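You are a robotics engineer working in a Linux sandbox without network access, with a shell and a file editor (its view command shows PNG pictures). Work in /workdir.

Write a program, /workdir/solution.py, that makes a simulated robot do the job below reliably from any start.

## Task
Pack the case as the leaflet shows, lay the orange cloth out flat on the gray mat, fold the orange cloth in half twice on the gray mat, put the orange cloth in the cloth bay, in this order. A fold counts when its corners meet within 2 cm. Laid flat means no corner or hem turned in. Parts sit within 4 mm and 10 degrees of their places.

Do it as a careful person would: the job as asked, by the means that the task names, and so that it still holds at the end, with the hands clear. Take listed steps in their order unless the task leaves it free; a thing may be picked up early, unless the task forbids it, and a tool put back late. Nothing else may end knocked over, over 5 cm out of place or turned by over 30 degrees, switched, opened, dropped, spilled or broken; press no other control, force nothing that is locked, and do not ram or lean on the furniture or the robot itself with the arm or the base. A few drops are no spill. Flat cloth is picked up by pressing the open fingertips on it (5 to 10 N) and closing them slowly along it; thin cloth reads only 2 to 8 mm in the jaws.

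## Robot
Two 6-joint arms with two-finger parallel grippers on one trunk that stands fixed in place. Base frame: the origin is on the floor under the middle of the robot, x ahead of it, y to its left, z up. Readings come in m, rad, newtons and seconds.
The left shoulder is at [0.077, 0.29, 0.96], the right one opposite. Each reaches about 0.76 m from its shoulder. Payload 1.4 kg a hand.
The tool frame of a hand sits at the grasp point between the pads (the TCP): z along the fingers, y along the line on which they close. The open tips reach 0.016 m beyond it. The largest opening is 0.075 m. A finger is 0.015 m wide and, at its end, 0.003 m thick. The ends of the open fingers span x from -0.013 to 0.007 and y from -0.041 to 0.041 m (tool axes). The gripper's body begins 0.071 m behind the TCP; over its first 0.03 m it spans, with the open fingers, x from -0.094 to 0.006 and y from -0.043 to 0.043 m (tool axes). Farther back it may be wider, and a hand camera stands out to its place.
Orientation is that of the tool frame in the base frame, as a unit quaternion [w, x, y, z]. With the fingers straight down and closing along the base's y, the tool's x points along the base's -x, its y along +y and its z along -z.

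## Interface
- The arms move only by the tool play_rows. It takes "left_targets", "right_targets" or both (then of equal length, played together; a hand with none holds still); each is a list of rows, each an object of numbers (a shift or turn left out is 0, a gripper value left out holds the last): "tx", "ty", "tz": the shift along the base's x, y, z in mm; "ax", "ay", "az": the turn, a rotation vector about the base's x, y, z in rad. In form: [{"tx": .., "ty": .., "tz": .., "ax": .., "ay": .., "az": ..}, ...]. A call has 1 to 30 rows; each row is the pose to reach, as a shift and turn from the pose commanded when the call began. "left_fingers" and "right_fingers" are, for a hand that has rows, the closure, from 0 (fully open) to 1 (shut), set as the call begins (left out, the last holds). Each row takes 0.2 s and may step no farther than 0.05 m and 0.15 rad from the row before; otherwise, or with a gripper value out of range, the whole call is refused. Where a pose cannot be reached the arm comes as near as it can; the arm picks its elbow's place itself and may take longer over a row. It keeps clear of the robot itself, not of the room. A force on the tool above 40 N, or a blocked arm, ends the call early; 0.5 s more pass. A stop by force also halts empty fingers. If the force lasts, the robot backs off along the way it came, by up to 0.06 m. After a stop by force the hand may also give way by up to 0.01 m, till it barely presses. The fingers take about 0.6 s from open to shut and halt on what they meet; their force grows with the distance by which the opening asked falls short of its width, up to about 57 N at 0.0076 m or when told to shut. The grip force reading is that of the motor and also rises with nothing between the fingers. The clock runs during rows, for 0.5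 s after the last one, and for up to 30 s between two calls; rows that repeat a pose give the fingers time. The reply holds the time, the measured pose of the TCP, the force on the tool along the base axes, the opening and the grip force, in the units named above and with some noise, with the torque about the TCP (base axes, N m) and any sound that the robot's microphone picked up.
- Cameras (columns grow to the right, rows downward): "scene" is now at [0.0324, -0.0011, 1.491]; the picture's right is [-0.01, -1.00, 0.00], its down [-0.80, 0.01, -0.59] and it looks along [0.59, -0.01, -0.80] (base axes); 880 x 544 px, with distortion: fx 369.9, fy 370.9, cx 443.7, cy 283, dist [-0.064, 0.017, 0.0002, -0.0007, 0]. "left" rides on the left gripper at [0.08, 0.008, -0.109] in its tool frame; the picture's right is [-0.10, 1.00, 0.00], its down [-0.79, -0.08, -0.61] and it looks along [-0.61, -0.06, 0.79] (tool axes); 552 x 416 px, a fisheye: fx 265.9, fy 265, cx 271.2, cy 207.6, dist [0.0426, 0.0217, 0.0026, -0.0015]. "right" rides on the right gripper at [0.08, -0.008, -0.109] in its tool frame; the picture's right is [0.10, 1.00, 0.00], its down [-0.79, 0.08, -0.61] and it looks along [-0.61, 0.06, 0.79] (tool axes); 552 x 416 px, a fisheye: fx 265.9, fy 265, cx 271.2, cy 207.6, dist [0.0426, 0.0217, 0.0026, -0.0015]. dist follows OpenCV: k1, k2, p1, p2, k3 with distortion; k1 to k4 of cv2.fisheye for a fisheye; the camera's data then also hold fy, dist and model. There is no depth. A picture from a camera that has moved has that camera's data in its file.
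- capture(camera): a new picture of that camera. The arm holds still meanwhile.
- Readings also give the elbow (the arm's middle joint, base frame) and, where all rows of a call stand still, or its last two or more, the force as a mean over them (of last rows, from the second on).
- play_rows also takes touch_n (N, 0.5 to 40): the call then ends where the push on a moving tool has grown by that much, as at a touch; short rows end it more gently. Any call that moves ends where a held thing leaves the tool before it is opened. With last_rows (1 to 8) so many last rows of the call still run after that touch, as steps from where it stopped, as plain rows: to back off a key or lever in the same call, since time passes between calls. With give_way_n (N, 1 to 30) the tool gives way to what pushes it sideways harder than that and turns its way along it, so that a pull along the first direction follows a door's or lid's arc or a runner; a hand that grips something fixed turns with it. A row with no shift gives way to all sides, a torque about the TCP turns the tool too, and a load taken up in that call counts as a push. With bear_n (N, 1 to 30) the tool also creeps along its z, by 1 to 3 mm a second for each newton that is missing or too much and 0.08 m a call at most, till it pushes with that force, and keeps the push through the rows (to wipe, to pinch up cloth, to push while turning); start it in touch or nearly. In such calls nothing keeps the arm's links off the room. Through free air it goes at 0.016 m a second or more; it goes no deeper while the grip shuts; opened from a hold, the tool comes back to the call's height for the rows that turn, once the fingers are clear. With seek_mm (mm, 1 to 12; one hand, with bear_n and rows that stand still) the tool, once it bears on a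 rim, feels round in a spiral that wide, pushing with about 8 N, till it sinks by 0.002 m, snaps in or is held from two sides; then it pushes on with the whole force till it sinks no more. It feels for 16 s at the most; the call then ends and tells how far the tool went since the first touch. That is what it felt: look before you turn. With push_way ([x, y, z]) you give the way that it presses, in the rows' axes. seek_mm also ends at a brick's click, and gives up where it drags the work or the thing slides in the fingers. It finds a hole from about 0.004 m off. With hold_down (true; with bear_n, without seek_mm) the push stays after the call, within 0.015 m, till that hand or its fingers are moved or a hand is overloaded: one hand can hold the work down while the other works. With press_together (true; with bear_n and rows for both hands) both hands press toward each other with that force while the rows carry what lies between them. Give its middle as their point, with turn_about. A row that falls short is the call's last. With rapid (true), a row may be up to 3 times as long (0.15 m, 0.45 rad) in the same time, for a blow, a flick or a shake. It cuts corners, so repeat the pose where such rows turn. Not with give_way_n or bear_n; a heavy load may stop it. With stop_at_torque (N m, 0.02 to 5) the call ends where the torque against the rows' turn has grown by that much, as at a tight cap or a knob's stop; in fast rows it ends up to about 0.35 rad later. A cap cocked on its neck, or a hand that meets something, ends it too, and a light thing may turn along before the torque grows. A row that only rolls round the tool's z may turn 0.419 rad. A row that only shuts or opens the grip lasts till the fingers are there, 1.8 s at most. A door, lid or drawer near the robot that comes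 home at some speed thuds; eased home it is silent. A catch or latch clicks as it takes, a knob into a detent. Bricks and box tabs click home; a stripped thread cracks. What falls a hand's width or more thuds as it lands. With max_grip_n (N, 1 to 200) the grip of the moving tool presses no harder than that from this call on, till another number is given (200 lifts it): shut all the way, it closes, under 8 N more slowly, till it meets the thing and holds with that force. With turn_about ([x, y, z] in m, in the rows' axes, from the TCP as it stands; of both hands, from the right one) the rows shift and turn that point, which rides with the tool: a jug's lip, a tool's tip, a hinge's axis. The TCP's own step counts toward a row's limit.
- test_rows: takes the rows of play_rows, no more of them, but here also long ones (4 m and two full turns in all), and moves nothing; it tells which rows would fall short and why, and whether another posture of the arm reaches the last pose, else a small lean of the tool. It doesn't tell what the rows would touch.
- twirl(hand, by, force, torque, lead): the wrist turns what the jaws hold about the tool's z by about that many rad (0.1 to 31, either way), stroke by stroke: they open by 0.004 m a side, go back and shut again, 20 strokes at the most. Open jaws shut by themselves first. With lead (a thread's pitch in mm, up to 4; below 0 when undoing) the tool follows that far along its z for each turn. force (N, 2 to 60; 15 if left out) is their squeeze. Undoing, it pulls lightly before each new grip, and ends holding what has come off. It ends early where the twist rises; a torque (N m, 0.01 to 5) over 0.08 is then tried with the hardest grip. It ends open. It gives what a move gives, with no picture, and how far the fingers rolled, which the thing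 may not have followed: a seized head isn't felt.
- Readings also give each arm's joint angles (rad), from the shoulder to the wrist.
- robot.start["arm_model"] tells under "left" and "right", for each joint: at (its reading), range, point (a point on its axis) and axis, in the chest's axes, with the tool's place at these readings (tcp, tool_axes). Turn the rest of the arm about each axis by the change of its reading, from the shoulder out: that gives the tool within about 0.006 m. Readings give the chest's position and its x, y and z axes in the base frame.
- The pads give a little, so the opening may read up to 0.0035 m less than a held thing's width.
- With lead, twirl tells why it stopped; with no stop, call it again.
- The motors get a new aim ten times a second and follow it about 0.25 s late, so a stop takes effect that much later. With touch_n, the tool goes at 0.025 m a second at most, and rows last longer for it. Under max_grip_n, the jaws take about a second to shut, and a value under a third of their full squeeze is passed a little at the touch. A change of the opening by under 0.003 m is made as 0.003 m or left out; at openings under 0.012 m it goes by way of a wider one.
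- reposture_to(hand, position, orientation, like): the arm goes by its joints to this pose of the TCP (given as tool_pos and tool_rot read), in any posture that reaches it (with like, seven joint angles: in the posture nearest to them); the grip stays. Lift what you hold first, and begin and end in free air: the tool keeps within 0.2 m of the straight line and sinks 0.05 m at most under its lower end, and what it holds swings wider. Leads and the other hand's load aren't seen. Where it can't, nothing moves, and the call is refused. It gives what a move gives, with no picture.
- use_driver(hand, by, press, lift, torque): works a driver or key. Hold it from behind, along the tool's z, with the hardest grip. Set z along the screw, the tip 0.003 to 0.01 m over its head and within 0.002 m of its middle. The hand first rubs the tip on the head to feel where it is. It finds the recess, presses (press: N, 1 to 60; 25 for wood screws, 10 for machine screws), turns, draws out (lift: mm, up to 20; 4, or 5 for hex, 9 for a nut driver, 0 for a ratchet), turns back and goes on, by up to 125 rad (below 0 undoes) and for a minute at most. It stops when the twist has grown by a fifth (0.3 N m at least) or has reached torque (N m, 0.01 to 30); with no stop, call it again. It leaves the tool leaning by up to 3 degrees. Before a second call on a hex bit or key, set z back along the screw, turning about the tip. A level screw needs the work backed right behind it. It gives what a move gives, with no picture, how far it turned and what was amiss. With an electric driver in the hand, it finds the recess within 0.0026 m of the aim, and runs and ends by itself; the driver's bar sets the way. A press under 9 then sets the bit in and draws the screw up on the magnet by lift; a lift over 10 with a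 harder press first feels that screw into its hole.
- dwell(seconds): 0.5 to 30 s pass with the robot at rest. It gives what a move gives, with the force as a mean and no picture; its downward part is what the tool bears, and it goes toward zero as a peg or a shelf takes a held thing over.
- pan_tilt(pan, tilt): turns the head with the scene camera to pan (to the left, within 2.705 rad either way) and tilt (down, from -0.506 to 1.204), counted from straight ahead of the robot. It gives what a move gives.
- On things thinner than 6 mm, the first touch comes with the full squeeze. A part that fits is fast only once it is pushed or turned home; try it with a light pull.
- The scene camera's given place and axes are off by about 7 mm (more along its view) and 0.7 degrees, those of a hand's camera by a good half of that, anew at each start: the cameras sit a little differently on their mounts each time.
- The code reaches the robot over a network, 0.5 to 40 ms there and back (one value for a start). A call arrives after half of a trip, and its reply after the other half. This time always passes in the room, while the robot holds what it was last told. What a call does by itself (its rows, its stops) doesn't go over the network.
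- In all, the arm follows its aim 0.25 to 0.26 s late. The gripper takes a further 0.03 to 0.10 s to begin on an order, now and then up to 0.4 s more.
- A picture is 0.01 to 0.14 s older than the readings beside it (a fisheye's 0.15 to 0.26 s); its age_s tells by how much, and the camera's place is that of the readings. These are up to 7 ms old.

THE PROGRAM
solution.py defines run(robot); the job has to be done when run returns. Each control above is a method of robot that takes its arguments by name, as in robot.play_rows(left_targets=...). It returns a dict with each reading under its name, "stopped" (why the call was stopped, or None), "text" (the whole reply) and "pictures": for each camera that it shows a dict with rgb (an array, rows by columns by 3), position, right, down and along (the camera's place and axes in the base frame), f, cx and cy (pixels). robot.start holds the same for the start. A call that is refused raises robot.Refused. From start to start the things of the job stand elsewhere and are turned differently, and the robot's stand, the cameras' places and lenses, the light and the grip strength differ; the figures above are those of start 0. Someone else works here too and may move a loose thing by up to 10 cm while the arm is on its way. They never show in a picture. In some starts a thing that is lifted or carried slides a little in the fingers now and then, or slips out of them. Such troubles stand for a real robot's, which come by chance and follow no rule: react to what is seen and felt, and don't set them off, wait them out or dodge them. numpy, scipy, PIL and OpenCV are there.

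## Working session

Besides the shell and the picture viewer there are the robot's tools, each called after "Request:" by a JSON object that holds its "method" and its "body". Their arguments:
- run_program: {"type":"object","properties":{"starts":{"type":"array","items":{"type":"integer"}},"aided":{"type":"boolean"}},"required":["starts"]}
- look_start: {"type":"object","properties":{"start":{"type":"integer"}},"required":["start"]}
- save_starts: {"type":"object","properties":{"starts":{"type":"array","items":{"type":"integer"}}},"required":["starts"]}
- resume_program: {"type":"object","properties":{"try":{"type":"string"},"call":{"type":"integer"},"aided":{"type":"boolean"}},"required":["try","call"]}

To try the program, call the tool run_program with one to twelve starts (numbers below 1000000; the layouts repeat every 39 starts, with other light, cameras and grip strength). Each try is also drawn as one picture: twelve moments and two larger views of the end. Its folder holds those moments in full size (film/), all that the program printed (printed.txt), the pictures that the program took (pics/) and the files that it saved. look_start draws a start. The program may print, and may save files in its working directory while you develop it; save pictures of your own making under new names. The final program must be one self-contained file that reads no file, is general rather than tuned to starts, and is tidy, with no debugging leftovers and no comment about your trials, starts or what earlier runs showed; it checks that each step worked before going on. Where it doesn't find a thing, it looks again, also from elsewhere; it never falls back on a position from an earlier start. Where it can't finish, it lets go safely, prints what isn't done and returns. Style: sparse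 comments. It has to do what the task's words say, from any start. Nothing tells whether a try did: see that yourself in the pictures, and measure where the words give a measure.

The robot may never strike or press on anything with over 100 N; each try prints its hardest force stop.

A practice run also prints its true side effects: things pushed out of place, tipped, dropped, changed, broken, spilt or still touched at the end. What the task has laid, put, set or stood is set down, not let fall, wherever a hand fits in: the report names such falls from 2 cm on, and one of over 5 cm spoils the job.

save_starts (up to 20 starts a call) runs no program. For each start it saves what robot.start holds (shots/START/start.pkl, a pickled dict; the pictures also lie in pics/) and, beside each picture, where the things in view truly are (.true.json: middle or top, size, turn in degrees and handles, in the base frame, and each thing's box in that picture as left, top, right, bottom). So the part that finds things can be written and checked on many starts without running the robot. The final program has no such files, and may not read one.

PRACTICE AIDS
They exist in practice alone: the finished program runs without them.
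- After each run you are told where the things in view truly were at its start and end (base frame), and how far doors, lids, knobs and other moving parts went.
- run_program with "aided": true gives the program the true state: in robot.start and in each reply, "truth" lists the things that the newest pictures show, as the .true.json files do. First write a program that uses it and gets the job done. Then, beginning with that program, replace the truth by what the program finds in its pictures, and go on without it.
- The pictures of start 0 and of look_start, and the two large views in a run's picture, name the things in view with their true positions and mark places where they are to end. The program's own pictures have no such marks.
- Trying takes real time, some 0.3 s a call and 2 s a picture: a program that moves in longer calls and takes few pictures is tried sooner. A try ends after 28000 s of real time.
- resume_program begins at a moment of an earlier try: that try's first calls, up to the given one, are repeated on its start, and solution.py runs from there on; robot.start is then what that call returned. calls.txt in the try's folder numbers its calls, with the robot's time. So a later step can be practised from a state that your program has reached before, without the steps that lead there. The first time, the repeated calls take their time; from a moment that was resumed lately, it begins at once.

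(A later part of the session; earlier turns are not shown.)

View /workdir/v/c0.png

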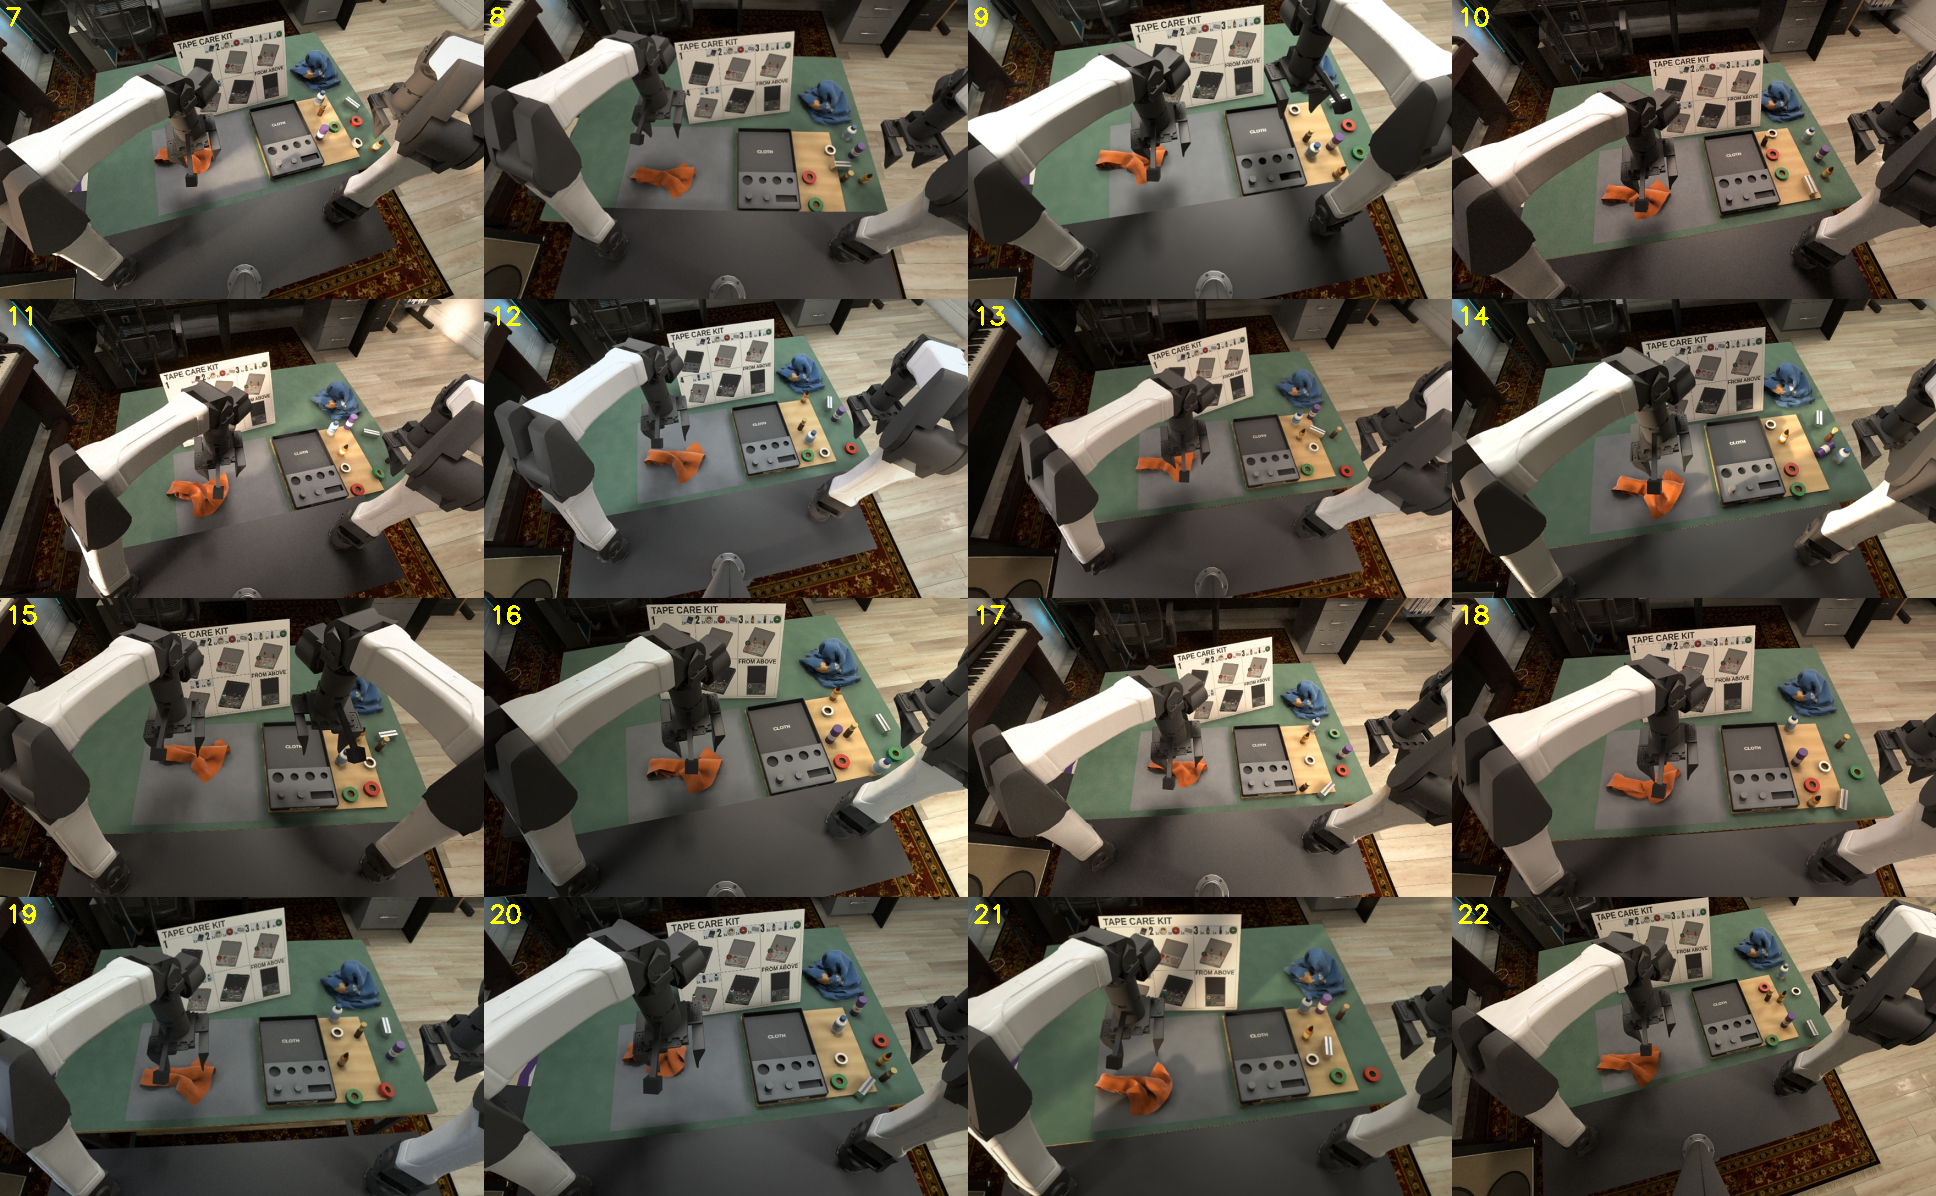

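View /workdir/v/c1.png

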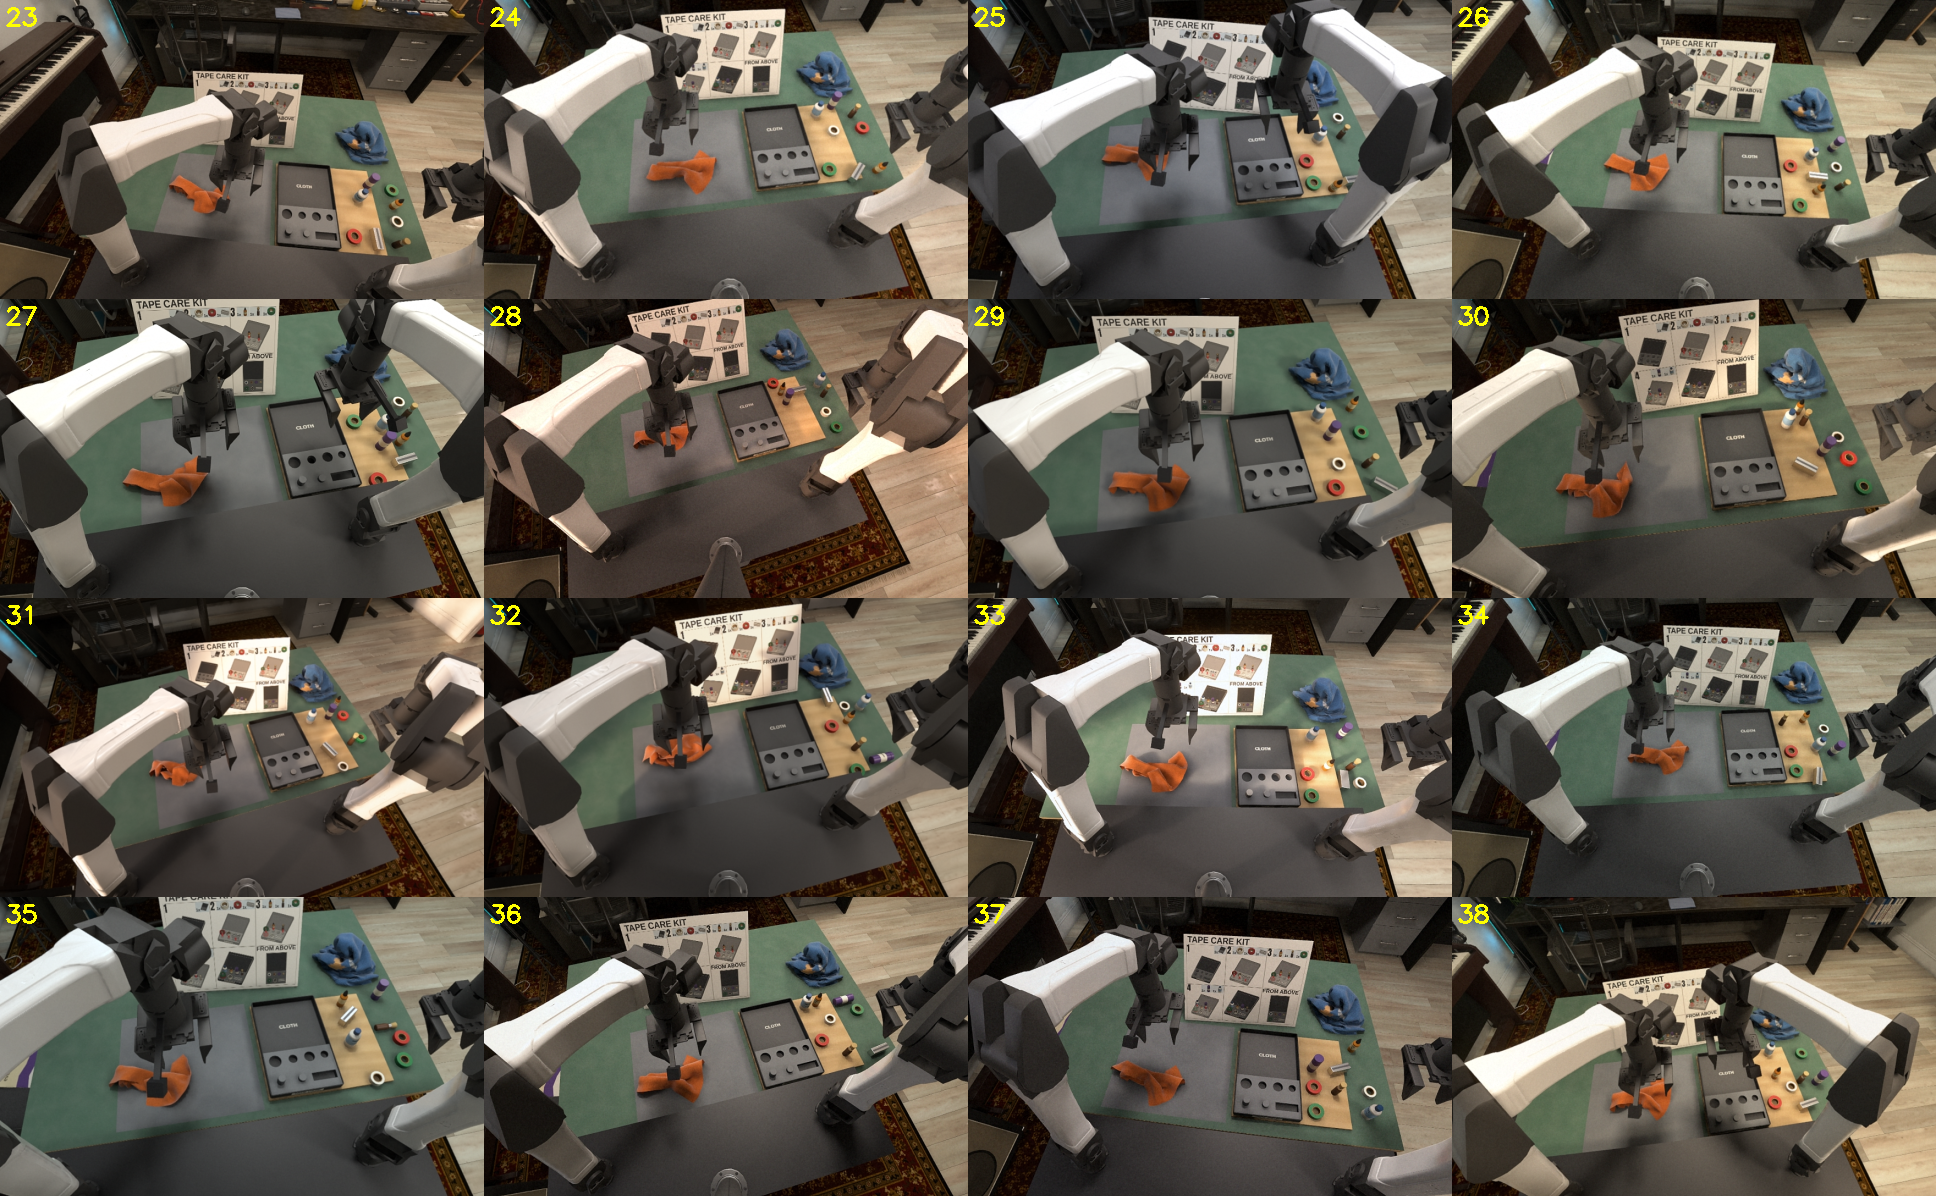

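```bash
cd /workdir; cat > truth.py <<'E'
import json,pickle,numpy as np
def truth(i):
    T=[];seen=set()
    for c in ('scene','left','right'):
        for k,t in enumerate(json.load(open(f'shots/{i}/pics/000_{c}.true.json'))['things']):
            key=(t['name'],tuple(t.get('centre',t.get('top'))))
            if key not in seen: seen.add(key); T.append(t)
    return T
E
python3 -c "
from truth import *
names=set()
for i in range(39):
    T=truth(i)
    for t in T: names.add(t['name'])
    c=[t for t in T if t['name']=='orange cloth'][0]
    m=np.array([t for t in T if t['name']=='gray mat'][0]['top'])
    print(i,(np.array(c['own_corners'])-m).round(3).tolist(),c['lies_open'],c['top_z'])
print(names)
for i in (8,):
    for t in truth(i):
        print(t)
import collections
R=collections.defaultdict(list)
for i in range(39):
    T=truth(i)
    m=np.array([t for t in T if t['name']=='tape care case'][0]['centre'])
    P=[np.array(t['centre']) for t in T if t['name'] in ('splicing block','leader roll','splicing roll','head brush','oil bottle','head cleaner bottle','swab tube')]
    R['rel']+= [p-m for p in P]; R['abs']+=P
    R['d'].append(min(np.linalg.norm((a-b)[:2]) for i,a in enumerate(P) for b in P[:i]))
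    R['n'].append(len(P))
for k in ('rel','abs'): print(k,np.min(R[k],0),np.max(R[k],0))
print(np.round(sorted(R['d']),3), R['n'])
"
```

```text
0 [[0.002, 0.213, 0.006], [0.025, 0.153, 0.001], [0.094, 0.01, 0.006], [-0.062, 0.114, 0.001]] 0.29 0.791
1 [[-0.023, 0.196, 0.001], [0.004, 0.121, 0.001], [0.062, 0.029, 0.001], [-0.095, 0.08, 0.001]] 0.27 0.791
2 [[0.017, 0.197, 0.001], [0.042, 0.123, 0.001], [0.093, -0.001, 0.001], [-0.086, 0.043, 0.001]] 0.3 0.786
3 [[0.025, 0.169, 0.001], [0.044, 0.092, 0.001], [0.105, -0.033, 0.001], [-0.055, 0.053, 0.001]] 0.28 0.78
4 [[-0.055, 0.169, 0.001], [-0.031, 0.086, 0.001], [0.022, -0.018, 0.001], [0.026, 0.053, 0.001]] 0.25 0.783
5 [[0.043, 0.174, 0.001], [0.047, 0.095, 0.0], [0.073, -0.026, 0.001], [-0.054, 0.063, 0.0]] 0.28 0.782
6 [[-0.073, 0.16, 0.001], [-0.057, 0.057, 0.001], [0.008, -0.036, 0.001], [-0.151, 0.009, 0.0]] 0.26 0.785
7 [[0.021, 0.19, 0.001], [0.026, 0.094, 0.001], [0.083, -0.031, 0.001], [-0.063, 0.07, 0.001]] 0.27 0.791
8 [[-0.056, 0.164, 0.002], [-0.04, 0.075, 0.001], [0.024, -0.017, 0.001], [-0.118, 0.004, 0.001]] 0.23 0.799
9 [[0.015, 0.23, 0.001], [0.029, 0.15, 0.0], [0.094, 0.04, 0.001], [-0.06, 0.109, 0.001]] 0.27 0.786
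10 [[-0.049, 0.164, 0.001], [-0.029, 0.083, 0.001], [0.016, -0.022, 0.001], [-0.117, 0.066, 0.001]] 0.27 0.785
11 [[-0.006, 0.225, 0.001], [-0.006, 0.147, 0.0], [0.05, -0.001, 0.001], [-0.096, 0.142, 0.001]] 0.31 0.794
12 [[-0.036, 0.154, 0.001], [-0.026, 0.072, 0.0], [0.039, -0.046, 0.001], [-0.131, 0.04, 0.0]] 0.3 0.787
13 [[-0.024, 0.193, 0.001], [-0.001, 0.115, 0.001], [0.06, -0.015, 0.001], [-0.089, 0.054, 0.001]] 0.26 0.78
14 [[-0.054, 0.132, 0.003], [-0.052, 0.035, 0.001], [0.004, -0.055, 0.001], [-0.16, 0.007, 0.0]] 0.28 0.789
15 [[0.03, 0.124, 0.001], [0.056, 0.047, 0.0], [0.117, -0.07, 0.001], [-0.052, -0.015, 0.001]] 0.29 0.78
16 [[-0.025, 0.133, 0.001], [-0.013, 0.047, 0.001], [0.05, -0.059, 0.001], [-0.095, 0.015, 0.001]] 0.27 0.791
17 [[-0.017, 0.133, 0.001], [0.001, 0.06, 0.001], [0.032, -0.072, 0.001], [-0.099, 0.02, 0.001]] 0.25 0.785
18 [[-0.052, 0.175, 0.002], [-0.026, 0.093, 0.001], [0.038, -0.023, 0.001], [-0.107, 0.03, 0.001]] 0.25 0.781
19 [[-0.071, 0.147, 0.001], [-0.03, 0.08, 0.001], [0.031, -0.014, 0.001], [-0.142, 0.003, 0.001]] 0.29 0.78
20 [[0.027, 0.164, 0.001], [0.063, 0.102, 0.001], [0.093, 0.041, 0.017], [-0.01, 0.104, 0.001]] 0.26 0.796
21 [[-0.063, 0.181, 0.001], [-0.049, 0.1, 0.0], [0.006, 0.009, 0.019], [-0.143, 0.097, 0.001]] 0.28 0.794
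22 [[-0.098, 0.2, 0.001], [-0.076, 0.111, 0.001], [-0.017, 0.009, 0.001], [-0.198, 0.06, 0.001]] 0.3 0.786
23 [[0.005, 0.187, 0.001], [0.029, 0.114, 0.001], [0.048, -0.017, 0.001], [-0.066, 0.081, 0.001]] 0.24 0.783
24 [[-0.082, 0.116, 0.001], [-0.049, 0.043, 0.0], [0.017, -0.041, 0.001], [-0.146, -0.02, 0.001]] 0.27 0.787
25 [[0.024, 0.184, 0.001], [0.053, 0.112, 0.001], [0.115, 0.015, 0.001], [-0.05, 0.06, 0.001]] 0.27 0.784
26 [[-0.007, 0.217, 0.001], [0.013, 0.152, 0.001], [0.069, 0.002, 0.001], [-0.084, 0.113, 0.001]] 0.3 0.784
27 [[-0.037, 0.239, 0.001], [-0.015, 0.165, 0.001], [0.029, 0.024, 0.001], [-0.111, 0.136, 0.001]] 0.28 0.786
28 [[-0.001, 0.148, 0.001], [0.033, 0.068, 0.001], [0.103, -0.049, 0.001], [-0.048, 0.041, 0.001]] 0.28 0.789
29 [[-0.05, 0.155, 0.001], [-0.036, 0.07, 0.0], [0.025, -0.032, 0.001], [-0.114, 0.052, 0.001]] 0.27 0.786
30 [[-0.06, 0.225, 0.001], [-0.044, 0.153, 0.001], [0.027, 0.028, 0.007], [-0.139, 0.123, 0.001]] 0.28 0.785
31 [[0.026, 0.213, 0.004], [0.042, 0.136, 0.0], [0.121, 0.003, 0.003], [-0.026, 0.136, 0.002]] 0.28 0.79
32 [[0.033, 0.17, 0.003], [0.047, 0.083, 0.001], [0.087, -0.025, 0.002], [0.133, 0.066, 0.002]] 0.3 0.792
33 [[-0.024, 0.2, 0.001], [-0.013, 0.126, 0.001], [0.057, -0.004, 0.001], [-0.105, 0.078, 0.001]] 0.3 0.782
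34 [[-0.048, 0.142, 0.001], [-0.03, 0.054, 0.0], [0.047, -0.039, 0.001], [-0.1, 0.015, 0.0]] 0.24 0.786
35 [[-0.05, 0.222, 0.003], [-0.027, 0.146, 0.001], [0.023, 0.009, 0.003], [-0.117, 0.12, 0.001]] 0.28 0.79
36 [[-0.067, 0.171, 0.001], [-0.034, 0.099, 0.001], [0.036, 0.006, 0.001], [-0.137, 0.017, 0.001]] 0.28 0.786
37 [[-0.052, 0.207, 0.009], [-0.046, 0.105, 0.001], [-0.004, -0.011, 0.001], [-0.157, 0.045, 0.0]] 0.26 0.789
38 [[-0.033, 0.104, 0.001], [0.012, 0.035, 0.0], [0.096, -0.037, 0.001], [-0.081, -0.045, 0.001]] 0.29 0.789
{'cloth bay', 'swab tube', 'case board', 'splicing block', 'blue t-shirt', 'oil bottle', 'case leaflet', 'head cleaner bottle', 'splicing roll', 'gray mat', 'tape care case', 'head brush', 'leader roll', 'orange cloth'}
{'name': 'splicing block', 'centre': [0.353, -0.403, 0.763], 'size': [0.068, 0.022, 0.03], 'yaw': -85.0, 'tilt': 13, 'foot_top_z': [0.74, 0.785], 'box': [628, 293, 668, 309]}
{'name': 'leader roll', 'centre': [0.307, -0.282, 0.757], 'size': [0.048, 0.048, 0.016], 'yaw': -90.0, 'tilt': 0, 'foot_top_z': [0.749, 0.765], 'box': [578, 310, 605, 335]}
{'name': 'leader roll', 'centre': [0.209, -0.29, 0.757], 'size': [0.048, 0.048, 0.016], 'yaw': -173.0, 'tilt': 0, 'foot_top_z': [0.749, 0.765], 'box': [589, 359, 617, 384]}
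{'name': 'splicing roll', 'centre': [0.416, -0.377, 0.757], 'size': [0.04, 0.04, 0.016], 'yaw': -11.0, 'tilt': 0, 'foot_top_z': [0.749, 0.765], 'box': [618, 264, 639, 284]}
{'name': 'head brush', 'centre': [0.304, -0.408, 0.775], 'size': [0.021, 0.021, 0.07], 'yaw': 63.0, 'tilt': 0, 'foot_top_z': [0.74, 0.81], 'box': [646, 309, 673, 332]}
{'name': 'oil bottle', 'centre': [0.299, -0.477, 0.777], 'size': [0.024, 0.024, 0.074], 'yaw': -165.0, 'tilt': 0, 'foot_top_z': [0.74, 0.814], 'box': [680, 315, 707, 336]}
{'name': 'head cleaner bottle', 'centre': [0.487, -0.463, 0.778], 'size': [0.034, 0.034, 0.076], 'yaw': 113.0, 'tilt': 0, 'foot_top_z': [0.74, 0.816], 'box': [650, 226, 679, 256]}
{'name': 'swab tube', 'centre': [0.404, -0.467, 0.779], 'size': [0.03, 0.03, 0.078], 'yaw': -71.0, 'tilt': 0, 'foot_top_z': [0.74, 0.818], 'box': [661, 258, 695, 289]}
{'name': 'orange cloth', 'centre': [0.301, 0.241, 0.758], 'corners': [[0.323, 0.332, 0.743], [0.289, 0.354, 0.742], [0.231, 0.184, 0.741], [0.338, 0.125, 0.753]], 'top_z': 0.799, 'own_corners': [[0.289, 0.354, 0.742], [0.305, 0.265, 0.741], [0.369, 0.173, 0.741], [0.227, 0.194, 0.741]], 'lies_open': 0.23, 'box': [265, 294, 385, 361]}
{'name': 'gray mat', 'top': [0.345, 0.19, 0.74], 'size': [0.4, 0.36], 'yaw': -90.0}
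{'name': 'cloth bay', 'top': [0.408, -0.132, 0.753], 'size': [0.196, 0.176], 'yaw': -90.0}
{'name': 'case board', 'centre': [0.345, -0.21, 0.744], 'size': [0.37, 0.32, 0.009], 'yaw': -90.0, 'tilt': 0, 'foot_top_z': [0.74, 0.749], 'box': [459, 237, 659, 386]}
{'name': 'tape care case', 'centre': [0.345, -0.132, 0.774], 'size': [0.206, 0.312, 0.05], 'yaw': -90.0, 'tilt': 0, 'foot_top_z': [0.749, 0.799], 'box': [461, 232, 577, 384]}
{'name': 'case leaflet', 'centre': [0.667, -0.024, 0.873], 'size': [0.42, 0.193, 0.265], 'yaw': -80.0, 'tilt': 0, 'foot_top_z': [0.74, 1.005], 'box': [344, 57, 567, 226]}
{'name': 'blue t-shirt', 'centre': [0.635, -0.396, 0.775], 'corners': [[0.735, -0.424, 0.746], [0.698, -0.294, 0.747], [0.55, -0.358, 0.75], [0.567, -0.505, 0.744]], 'top_z': 0.868, 'own_corners': [[0.63, -0.477, 0.742], [0.612, -0.401, 0.741], [0.733, -0.38, 0.741], [0.562, -0.457, 0.743]], 'lies_open': 0.17, 'neck': [0.688, -0.304, 0.742], 'box': [570, 144, 669, 228]}
rel [-0.155 -0.353 -0.026] [ 0.153 -0.13   0.014]
abs [ 0.19  -0.68   0.748] [ 0.595 -0.281  0.788]
[0.046 0.048 0.049 0.049 0.052 0.054 0.054 0.054 0.055 0.055 0.056 0.056
 0.057 0.057 0.058 0.059 0.059 0.06  0.06  0.061 0.062 0.063 0.064 0.065
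 0.065 0.065 0.066 0.067 0.069 0.069 0.069 0.069 0.069 0.07  0.071 0.071
 0.073 0.078 0.083] [8, 8, 8, 8, 8, 8, 8, 8, 8, 8, 8, 8, 8, 8, 8, 8, 8, 8, 8, 8, 8, 8, 8, 8, 8, 8, 8, 8, 8, 8, 8, 8, 8, 8, 8, 8, 8, 8, 8]
```

```bash
cd /workdir; cat > solution.py <<'E'
import numpy as np, pickle, os, time, sys
from scipy.spatial.transform import Rotation as Rot
def run(robot):
    print(os.getcwd(), sys.version, [a for a in dir(robot) if not a.startswith('_')])
    print(robot.start.keys())
    log=[]
    def rec(n,r):
        log.append((n,r)); print('---',n, r.get('stopped')); print(r['text']); print(list(r.keys()), list(r.get('pictures',{}).keys()))
        return r
    def rows(d,a=(0,0,0),n=5,hold=0):
        return [dict(tx=d[0]*min(1,(i+1)/n),ty=d[1]*min(1,(i+1)/n),tz=d[2]*min(1,(i+1)/n),ax=a[0]*min(1,(i+1)/n),ay=a[1]*min(1,(i+1)/n),az=a[2]*min(1,(i+1)/n)) for i in range(n+hold)]
    t=time.time()
    rec('mv',robot.play_rows(left_targets=rows((-50,300,50),n=10)))
    print('wall',time.time()-t)
    rec('pt',robot.pan_tilt(pan=-0.1,tilt=1.05))
    rec('cap',robot.capture(camera='scene'))
    rec('test',robot.test_rows(right_targets=rows((600,0,-100),n=3)))
    rec('mv',robot.play_rows(right_targets=rows((120,300,-100),n=10)))
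    rec('cap',robot.capture(camera='right'))
    rec('cap',robot.capture(camera='scene'))
    rec('mv',robot.play_rows(right_targets=rows((0,0,-60),n=4)))
    rec('cap',robot.capture(camera='right'))
    rec('mv',robot.play_rows(right_targets=rows((80,0,-100),n=25),touch_n=5))
    rec('cap',robot.capture(camera='right'))
    rec('dw',robot.dwell(seconds=1))
    rec('mv',robot.play_rows(right_targets=rows((0,0,100),n=4)))
    print('wall',time.time()-t)
    pickle.dump(log,open('log.pkl','wb'))
E
```

```text
(no output)
```

Request:
{"method": "run_program", "body": {"starts": [0], "aided": true}}

```text
start 0: the program ran to its end; ended at 12 s after 13 calls; force stops 0; side effects: none; picture: runs/003_start0/film.png
truly, at the start (base frame, m): splicing block middle [0.3, -0.381, 0.764], turned 5.0 degrees; leader roll middle [0.418, -0.372, 0.757], turned 75.0 degrees; leader roll middle [0.411, -0.461, 0.753], turned 178.0 degrees; splicing roll middle [0.31, -0.53, 0.748], turned -111.0 degrees; head brush middle [0.58, -0.435, 0.784], turned 35.0 degrees; oil bottle middle [0.572, -0.343, 0.786], turned -160.0 degrees; head cleaner bottle middle [0.491, -0.483, 0.778], turned -9.0 degrees; swab tube middle [0.572, -0.527, 0.779], turned 74.0 degrees; orange cloth middle [0.459, 0.244, 0.753], its own corners [[0.447, 0.353, 0.746], [0.47, 0.293, 0.741], [0.539, 0.15, 0.746], [0.383, 0.254, 0.741]], 29% lying open; gray mat top [0.445, 0.14, 0.74], turned -90.0 degrees; cloth bay top [0.508, -0.182, 0.753], turned -90.0 degrees; case board middle [0.445, -0.26, 0.744], turned -90.0 degrees; tape care case middle [0.445, -0.182, 0.774], turned -90.0 degrees
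truly, at the end (base frame, m): splicing block middle [0.3, -0.381, 0.764], turned 5.0 degrees; leader roll middle [0.418, -0.372, 0.757], turned 75.0 degrees; leader roll middle [0.411, -0.461, 0.753], turned 178.0 degrees; splicing roll middle [0.31, -0.53, 0.748], turned -111.0 degrees; head brush middle [0.58, -0.435, 0.784], turned 35.0 degrees; oil bottle middle [0.572, -0.343, 0.786], turned -160.0 degrees; head cleaner bottle middle [0.491, -0.483, 0.778], turned -9.0 degrees; swab tube middle [0.572, -0.527, 0.779], turned 74.0 degrees; orange cloth middle [0.459, 0.244, 0.753], its own corners [[0.447, 0.353, 0.746], [0.47, 0.293, 0.741], [0.539, 0.15, 0.746], [0.383, 0.254, 0.741]], 29% lying open; gray mat top [0.445, 0.14, 0.74], turned -90.0 degrees; cloth bay top [0.508, -0.182, 0.753], turned -90.0 degrees; tape care case middle [0.445, -0.182, 0.774], turned -90.0 degrees; case board middle [0.445, -0.26, 0.744], turned -90.0 degrees; case leaflet middle [0.751, -0.054, 0.873], turned -88.0 degrees
, -0.06, 0.03]
left_ft_torque: [0.01, 0.01, 0.0]
left_gripper_width: 0.075
left_gripper_force: 0.0
left_joint angles: [-0.489, 0.014, 0.0, 1.651, 1.477, 1.576, -0.492]
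left_elbow: [0.0811, 0.3109, 1.2239]
right_tool_pos: [0.37, -0.1811, 0.8244]
right_tool_rot: [-0.005, 0.002, 1.0, -0.007]
right_contact_force: [1.7, 0.1, -0.2]
right_mean force: [1.35, 0.28, -0.64]
right_ft_torque: [0.03, 0.01, -0.02]
right_gripper_width: 0.075
right_gripper_force: 0.1
right_joint angles: [0.328, 0.543, 0.0, 1.775, 0.84, 1.581, 0.332]
right_elbow: [0.208, -0.25, 1.1858]
chest position: [-0.0001, 0.0001, 0.9601]
chest axes: [[1.0, 0.0, 0.0], [0.0, 1.0, 0.0], [0.0, 0.0, 1.0]]
head pan, tilt: [-0.101, 1.051]
['stopped', 'text', 'time', 'left_tool_pos', 'left_tool_rot', 'left_contact_force', 'left_mean force', 'left_ft_torque', 'left_gripper_width', 'left_gripper_force', 'left_joint angles', 'left_elbow', 'right_tool_pos', 'right_tool_rot', 'right_contact_force', 'right_mean force', 'right_ft_torque', 'right_gripper_width', 'right_gripper_force', 'right_joint angles', 'right_elbow', 'chest position', 'chest axes', 'head pan, tilt', 'truth', 'pictures'] []
--- mv None
time: 12.0
left_tool_pos: [0.2568, 0.4289, 1.0205]
left_tool_rot: [-0.001, 0.002, 1.0, 0.003]
left_contact_force: [0.3, 0.4, 0.1]
left_ft_torque: [-0.01, 0.02, 0.02]
left_gripper_width: 0.075
left_gripper_force: 0.1
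left_joint angles: [-0.489, 0.014, 0.0, 1.651, 1.477, 1.576, -0.492]
left_elbow: [0.0811, 0.3109, 1.2239]
right_tool_pos: [0.3672, -0.1818, 0.9208]
right_tool_rot: [-0.009, 0.001, 1.0, -0.009]
right_contact_force: [-1.1, -0.5, -1.7]
right_ft_torque: [0.04, -0.07, 0.03]
right_gripper_width: 0.075
right_gripper_force: 0.0
right_joint angles: [0.33, 0.419, 0.0, 1.555, 1.192, 1.581, 0.33]
right_elbow: [0.1811, -0.2589, 1.2011]
right joints allow a turn about the tool's z of: [1.745, -2.443]
chest position: [-0.0001, 0.0001, 0.9601]
chest axes: [[1.0, 0.0, 0.0], [0.0, 1.0, 0.0], [0.0, 0.0, 1.0]]
head pan, tilt: [-0.101, 1.051]
['stopped', 'text', 'time', 'left_tool_pos', 'left_tool_rot', 'left_contact_force', 'left_ft_torque', 'left_gripper_width', 'left_gripper_force', 'left_joint angles', 'left_elbow', 'right_tool_pos', 'right_tool_rot', 'right_contact_force', 'right_ft_torque', 'right_gripper_width', 'right_gripper_force', 'right_joint angles', 'right_elbow', "right joints allow a turn about the tool's z of", 'chest position', 'chest axes', 'head pan, tilt', 'truth', 'pictures'] []
wall 11.091367244720459
```

```bash
cd /workdir; ls -R runs | head -50; cat runs/003_start0/calls.txt; head -c 3500 runs/003_start0/printed.txt; grep -A6 -- '--- test' runs/003_start0/printed.txt; grep -E '^---|right_tool|right_cont' runs/003_start0/printed.txt
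```

```text
runs:
003_start0

runs/003_start0:
calls.txt
film
film.png
log.pkl
pics
printed.txt
solution.py

runs/003_start0/film:
00_0s.png
01_0s.png
02_4s.png
03_4s.png
04_4s.png
05_6s.png
06_6s.png
07_12s.png
08_12s.png
09_12s.png
10_12s.png
11_12s.png

runs/003_start0/pics:
000_left.json
000_left.png
000_right.json
000_right.png
000_scene.json
000_scene.png
003_scene.json
003_scene.png
006_right.json
006_right.png
007_scene.json
007_scene.png
009_right.json
009_right.png
011_right.json
011_right.png
1 2.6 s play_rows
2 3.7 s pan_tilt
3 3.7 s capture
4 3.8 s test_rows
5 6.3 s play_rows
6 6.4 s capture
7 6.4 s capture
8 7.8 s play_rows
9 7.8 s capture
10 9.1 s play_rows
11 9.1 s capture
12 10.7 s dwell
13 12.0 s play_rows
/workdir/runs/003_start0 3.13.15 (main, Aug  5 2026, 12:25:43) [GCC 15.3.0] ['Refused', 'start']
dict_keys(['stopped', 'text', 'time', 'left_tool_pos', 'left_tool_rot', 'left_contact_force', 'left_ft_torque', 'left_gripper_width', 'left_gripper_force', 'left_joint angles', 'left_elbow', 'right_tool_pos', 'right_tool_rot', 'right_contact_force', 'right_ft_torque', 'right_gripper_width', 'right_gripper_force', 'right_joint angles', 'right_elbow', 'chest position', 'chest axes', 'head pan, tilt', 'truth', 'pictures', 'arm_model'])
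--- mv None
time: 2.6
left_tool_pos: [0.2563, 0.429, 1.0203]
left_tool_rot: [-0.003, 0.002, 1.0, 0.002]
left_contact_force: [-3.5, -2.5, -2.7]
left_ft_torque: [0.06, 0.01, 0.06]
left_gripper_width: 0.075
left_gripper_force: 0.1
left_joint angles: [-0.489, 0.014, 0.0, 1.653, 1.478, 1.576, -0.492]
left_elbow: [0.0811, 0.3109, 1.2239]
right_tool_pos: [0.2488, -0.4819, 0.9898]
right_tool_rot: [0.001, 0.001, 1.0, -0.008]
right_contact_force: [0.0, 0.0, -1.5]
right_ft_torque: [-0.01, 0.03, 0.0]
right_gripper_width: 0.075
right_gripper_force: 0.1
right_joint angles: [-0.658, 0.079, 0.0, 1.703, 1.349, 1.583, -0.654]
right_elbow: [0.0921, -0.3251, 1.223]
left joints allow a turn about the tool's z of: [1.571, -2.793]
chest position: [-0.0001, 0.0001, 0.9601]
chest axes: [[1.0, 0.0, 0.0], [0.0, 1.0, 0.0], [0.0, 0.0, 1.0]]
head pan, tilt: [-0.014, 0.934]
['stopped', 'text', 'time', 'left_tool_pos', 'left_tool_rot', 'left_contact_force', 'left_ft_torque', 'left_gripper_width', 'left_gripper_force', 'left_joint angles', 'left_elbow', 'right_tool_pos', 'right_tool_rot', 'right_contact_force', 'right_ft_torque', 'right_gripper_width', 'right_gripper_force', 'right_joint angles', 'right_elbow', "left joints allow a turn about the tool's z of", 'chest position', 'chest axes', 'head pan, tilt', 'truth', 'pictures'] []
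wall 1.516556739807129
--- pt None
time: 3.7
left_tool_pos: [0.2564, 0.4287, 1.0203]
left_tool_rot: [-0.002, 0.002, 1.0, 0.001]
left_contact_force: [-2.4, -2.2, -2.4]
left_ft_torque: [0.11, -0.05, 0.08]
left_gripper_width: 0.075
left_gripper_force: 0.0
left_joint angles: [-0.489, 0.014, 0.0, 1.653, 1.478, 1.574, -0.492]
left_elbow: [0.0811, 0.3109, 1.2239]
right_tool_pos: [0.2488, -0.4819, 0.9898]
right_tool_rot: [0.001, 0.001, 1.0, -0.008]
right_contact_force: [0.9, 0.7, 0.4]
right_ft_torque: [-0.01, 0.03, 0.0]
right_gripper_width: 0.075
right_gripper_force: 0.0
right_joint angles: [-0.658, 0.079, 0.0, 1.703, 1.349, 1.583, -0.654]
right_elbow: [0.0921, -0.3251, 1.223]
chest position: [-0.0001, 0.0001, 0.9601]
chest axes: [[1.0, 0.0, 0.0], [0.0, 1.0, 0.0], [0.0, 0.0, 1.0]]
head pan, tilt: [-0.099, 1.051]
['stopped', 'text', 'time', 'left_tool_pos', 'left_tool_rot', 'left_contact_force', 'left_ft_torque', 'left_gripper_width', 'left_gripper_force', 'left_joint angles', 'left_elbow', 'right_tool_pos', 'right_tool_rot', 'right_contact_force', 'right_ft_torque', 'right_gripper_width', 'right_gripper_force', 'right_joint angles', 'right_elbow', 'chest position', 'chest axes', 'head pan, tilt', 'truth', 'pictures'] []
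--- cap None
taken
['stopped', 'text', 'taken', 'truth', 'pictures'] ['scene']
--- test None
right hand would fall short: row 1, 2, 3 (row 1: joint 4 at its end (1 is at the shoulder); short by 0.01 m and 0.0 rad; no clear posture reaches the last pose from here)
['stopped', 'text', 'right hand would fall short', 'truth', 'pictures'] []
--- mv None
time: 6.3
left_tool_pos: [0.2565, 0.4287, 1.0204]
left_tool_r--- test None
right hand would fall short: row 1, 2, 3 (row 1: joint 4 at its end (1 is at the shoulder); short by 0.01 m and 0.0 rad; no clear posture reaches the last pose from here)
['stopped', 'text', 'right hand would fall short', 'truth', 'pictures'] []
--- mv None
time: 6.3
left_tool_pos: [0.2565, 0.4287, 1.0204]
left_tool_rot: [-0.002, 0.002, 1.0, 0.001]
dict_keys(['stopped', 'text', 'time', 'left_tool_pos', 'left_tool_rot', 'left_contact_force', 'left_ft_torque', 'left_gripper_width', 'left_gripper_force', 'left_joint angles', 'left_elbow', 'right_tool_pos', 'right_tool_rot', 'right_contact_force', 'right_ft_torque', 'right_gripper_width', 'right_gripper_force', 'right_joint angles', 'right_elbow', 'chest position', 'chest axes', 'head pan, tilt', 'truth', 'pictures', 'arm_model'])
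--- mv None
right_tool_pos: [0.2488, -0.4819, 0.9898]
right_tool_rot: [0.001, 0.001, 1.0, -0.008]
right_contact_force: [0.0, 0.0, -1.5]
['stopped', 'text', 'time', 'left_tool_pos', 'left_tool_rot', 'left_contact_force', 'left_ft_torque', 'left_gripper_width', 'left_gripper_force', 'left_joint angles', 'left_elbow', 'right_tool_pos', 'right_tool_rot', 'right_contact_force', 'right_ft_torque', 'right_gripper_width', 'right_gripper_force', 'right_joint angles', 'right_elbow', "left joints allow a turn about the tool's z of", 'chest position', 'chest axes', 'head pan, tilt', 'truth', 'pictures'] []
--- pt None
right_tool_pos: [0.2488, -0.4819, 0.9898]
right_tool_rot: [0.001, 0.001, 1.0, -0.008]
right_contact_force: [0.9, 0.7, 0.4]
['stopped', 'text', 'time', 'left_tool_pos', 'left_tool_rot', 'left_contact_force', 'left_ft_torque', 'left_gripper_width', 'left_gripper_force', 'left_joint angles', 'left_elbow', 'right_tool_pos', 'right_tool_rot', 'right_contact_force', 'right_ft_torque', 'right_gripper_width', 'right_gripper_force', 'right_joint angles', 'right_elbow', 'chest position', 'chest axes', 'head pan, tilt', 'truth', 'pictures'] []
--- cap None
--- test None
--- mv None
right_tool_pos: [0.3646, -0.1812, 0.8924]
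right_tool_rot: [-0.003, 0.001, 1.0, -0.003]
right_contact_force: [-4.4, -2.2, -0.8]
['stopped', 'text', 'time', 'left_tool_pos', 'left_tool_rot', 'left_contact_force', 'left_ft_torque', 'left_gripper_width', 'left_gripper_force', 'left_joint angles', 'left_elbow', 'right_tool_pos', 'right_tool_rot', 'right_contact_force', 'right_ft_torque', 'right_gripper_width', 'right_gripper_force', 'right_joint angles', 'right_elbow', "right joints allow a turn about the tool's z of", 'chest position', 'chest axes', 'head pan, tilt', 'truth', 'pictures'] []
--- cap None
--- cap None
--- mv None
right_tool_pos: [0.3712, -0.1796, 0.8364]
right_tool_rot: [0.004, 0.001, 1.0, -0.001]
right_contact_force: [1.1, 0.0, 2.3]
['stopped', 'text', 'time', 'left_tool_pos', 'left_tool_rot', 'left_contact_force', 'left_ft_torque', 'left_gripper_width', 'left_gripper_force', 'left_joint angles', 'left_elbow', 'right_tool_pos', 'right_tool_rot', 'right_contact_force', 'right_ft_torque', 'right_gripper_width', 'right_gripper_force', 'right_joint angles', 'right_elbow', "right joints allow a turn about the tool's z of", 'chest position', 'chest axes', 'head pan, tilt', 'truth', 'pictures'] []
--- cap None
--- mv stopped in row 4 (right hand): the force on the tool changed by as much as was asked; the commanded pose now lies on the row's line, as far along as the tool got
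right_tool_pos: [0.3702, -0.1803, 0.8244]
right_tool_rot: [-0.006, 0.002, 1.0, -0.003]
right_contact_force: [2.1, 1.0, 0.0]
['stopped', 'text', 'time', 'left_tool_pos', 'left_tool_rot', 'left_contact_force', 'left_ft_torque', 'left_gripper_width', 'left_gripper_force', 'left_joint angles', 'left_elbow', 'right_tool_pos', 'right_tool_rot', 'right_contact_force', 'right_ft_torque', 'right_gripper_width', 'right_gripper_force', 'right_joint angles', 'right_elbow', "right joints allow a turn about the tool's z of", 'chest position', 'chest axes', 'head pan, tilt', 'stopped in row 4 (right hand)', 'truth', 'pictures'] []
--- cap None
--- dw None
right_tool_pos: [0.37, -0.1811, 0.8244]
right_tool_rot: [-0.005, 0.002, 1.0, -0.007]
right_contact_force: [1.7, 0.1, -0.2]
['stopped', 'text', 'time', 'left_tool_pos', 'left_tool_rot', 'left_contact_force', 'left_mean force', 'left_ft_torque', 'left_gripper_width', 'left_gripper_force', 'left_joint angles', 'left_elbow', 'right_tool_pos', 'right_tool_rot', 'right_contact_force', 'right_mean force', 'right_ft_torque', 'right_gripper_width', 'right_gripper_force', 'right_joint angles', 'right_elbow', 'chest position', 'chest axes', 'head pan, tilt', 'truth', 'pictures'] []
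--- mv None
right_tool_pos: [0.3672, -0.1818, 0.9208]
right_tool_rot: [-0.009, 0.001, 1.0, -0.009]
right_contact_force: [-1.1, -0.5, -1.7]
['stopped', 'text', 'time', 'left_tool_pos', 'left_tool_rot', 'left_contact_force', 'left_ft_torque', 'left_gripper_width', 'left_gripper_force', 'left_joint angles', 'left_elbow', 'right_tool_pos', 'right_tool_rot', 'right_contact_force', 'right_ft_torque', 'right_gripper_width', 'right_gripper_force', 'right_joint angles', 'right_elbow', "right joints allow a turn about the tool's z of", 'chest position', 'chest axes', 'head pan, tilt', 'truth', 'pictures'] []
```

View /workdir/runs/003_start0/film.png

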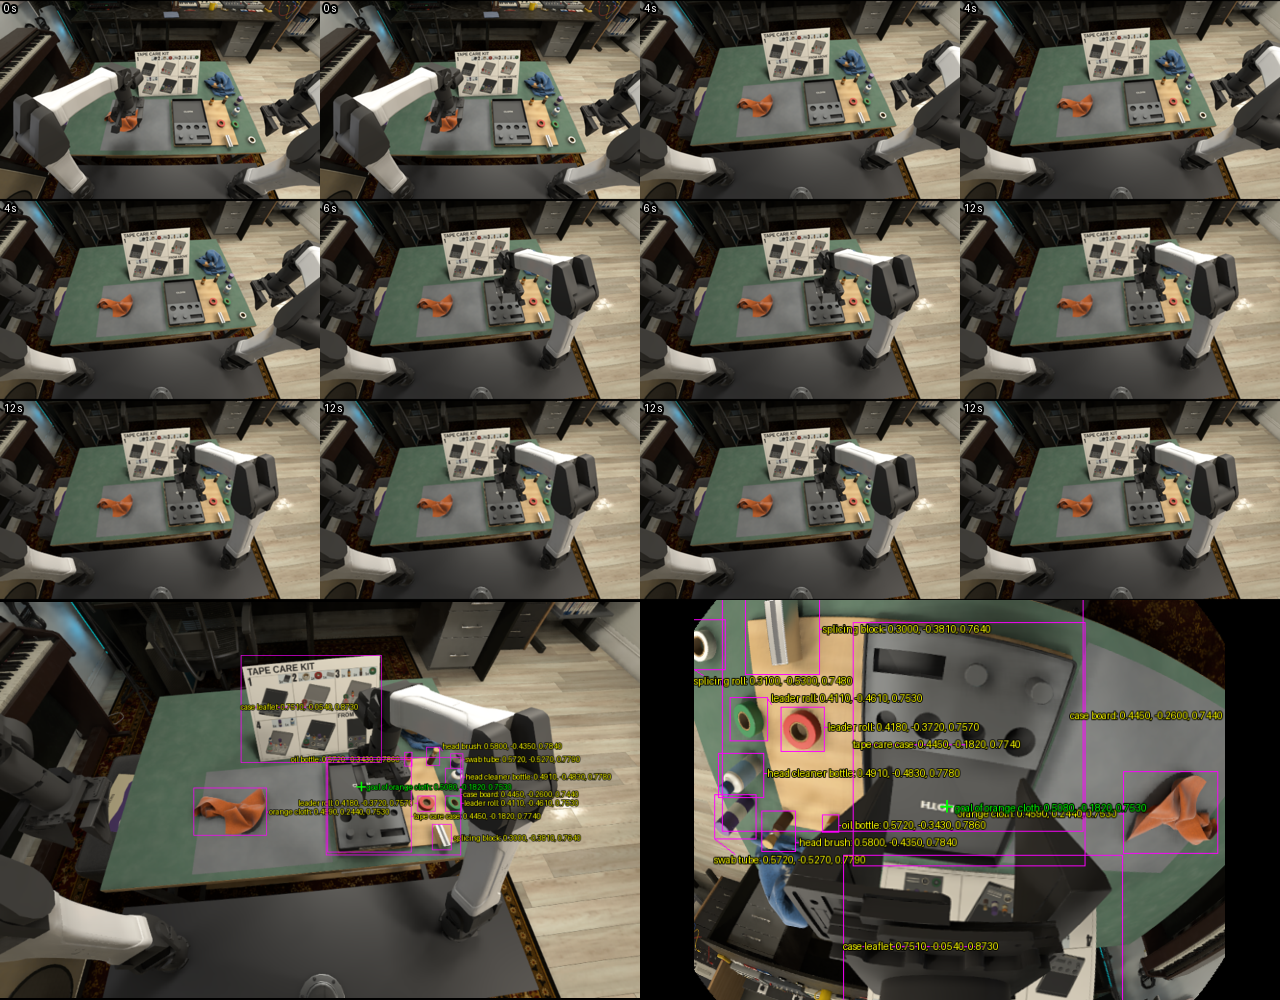

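```bash
cd /workdir; python3 -c "
import cv2, numpy as np
ims=[cv2.resize(cv2.imread(f'runs/003_start0/pics/{n}_right.png'),None,fx=1.7,fy=1.7,interpolation=cv2.INTER_CUBIC) for n in ('006','009')]
cv2.imwrite('v/a.png',np.hstack(ims))
import pickle
for i in range(0,39,3):
    s=pickle.load(open(f'shots/{i}/start.pkl','rb'))
    print(i,[(c,p['f'],p['cx'],p['cy'],p['dist'].tolist()[:2],p['rgb'].shape[:2]) for c,p in s['pictures'].items() if c!='left'],s['pictures']['scene']['position'])
"
```

```text
0 [('scene', 369.9, 443.7, 283.0, [-0.064, 0.017], (544, 880)), ('right', 265.9, 271.2, 207.6, [0.0426, 0.0217], (416, 552))] [ 3.240e-02 -1.100e-03  1.491e+00]
3 [('scene', 382.2, 443.7, 283.0, [-0.064, 0.017], (544, 880)), ('right', 265.9, 271.2, 207.6, [0.0426, 0.0217], (416, 552))] [ 0.0173 -0.0086  1.4764]
6 [('scene', 441.1, 443.7, 283.0, [-0.064, 0.017], (544, 880)), ('right', 265.9, 271.2, 207.6, [0.0426, 0.0217], (416, 552))] [ 0.022  -0.0072  1.4802]
9 [('scene', 440.5, 443.7, 283.0, [-0.064, 0.017], (544, 880)), ('right', 265.9, 271.2, 207.6, [0.0426, 0.0217], (416, 552))] [ 0.017 -0.01   1.476]
12 [('scene', 368.7, 443.7, 283.0, [-0.064, 0.017], (544, 880)), ('right', 265.9, 271.2, 207.6, [0.0426, 0.0217], (416, 552))] [ 0.0163 -0.0117  1.4759]
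15 [('scene', 457.9, 443.7, 283.0, [-0.064, 0.017], (544, 880)), ('right', 265.9, 271.2, 207.6, [0.0426, 0.0217], (416, 552))] [ 0.0241 -0.0025  1.4819]
18 [('scene', 436.6, 443.7, 283.0, [-0.064, 0.017], (544, 880)), ('right', 265.9, 271.2, 207.6, [0.0426, 0.0217], (416, 552))] [ 0.0245 -0.0048  1.4825]
21 [('scene', 485.3, 443.7, 283.0, [-0.064, 0.017], (544, 880)), ('right', 265.9, 271.2, 207.6, [0.0426, 0.0217], (416, 552))] [ 0.0223 -0.0091  1.4807]
24 [('scene', 420.5, 443.7, 283.0, [-0.064, 0.017], (544, 880)), ('right', 265.9, 271.2, 207.6, [0.0426, 0.0217], (416, 552))] [ 0.018  -0.0075  1.4768]
27 [('scene', 472.3, 443.7, 283.0, [-0.064, 0.017], (544, 880)), ('right', 265.9, 271.2, 207.6, [0.0426, 0.0217], (416, 552))] [ 0.017  -0.0118  1.4765]
30 [('scene', 486.8, 443.7, 283.0, [-0.064, 0.017], (544, 880)), ('right', 265.9, 271.2, 207.6, [0.0426, 0.0217], (416, 552))] [ 0.0225 -0.0074  1.4807]
33 [('scene', 397.4, 443.7, 283.0, [-0.064, 0.017], (544, 880)), ('right', 265.9, 271.2, 207.6, [0.0426, 0.0217], (416, 552))] [2.1300e-02 9.0000e-04 1.4792e+00]
36 [('scene', 413.4, 443.7, 283.0, [-0.064, 0.017], (544, 880)), ('right', 265.9, 271.2, 207.6, [0.0426, 0.0217], (416, 552))] [ 0.0164 -0.0165  1.4769]
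```

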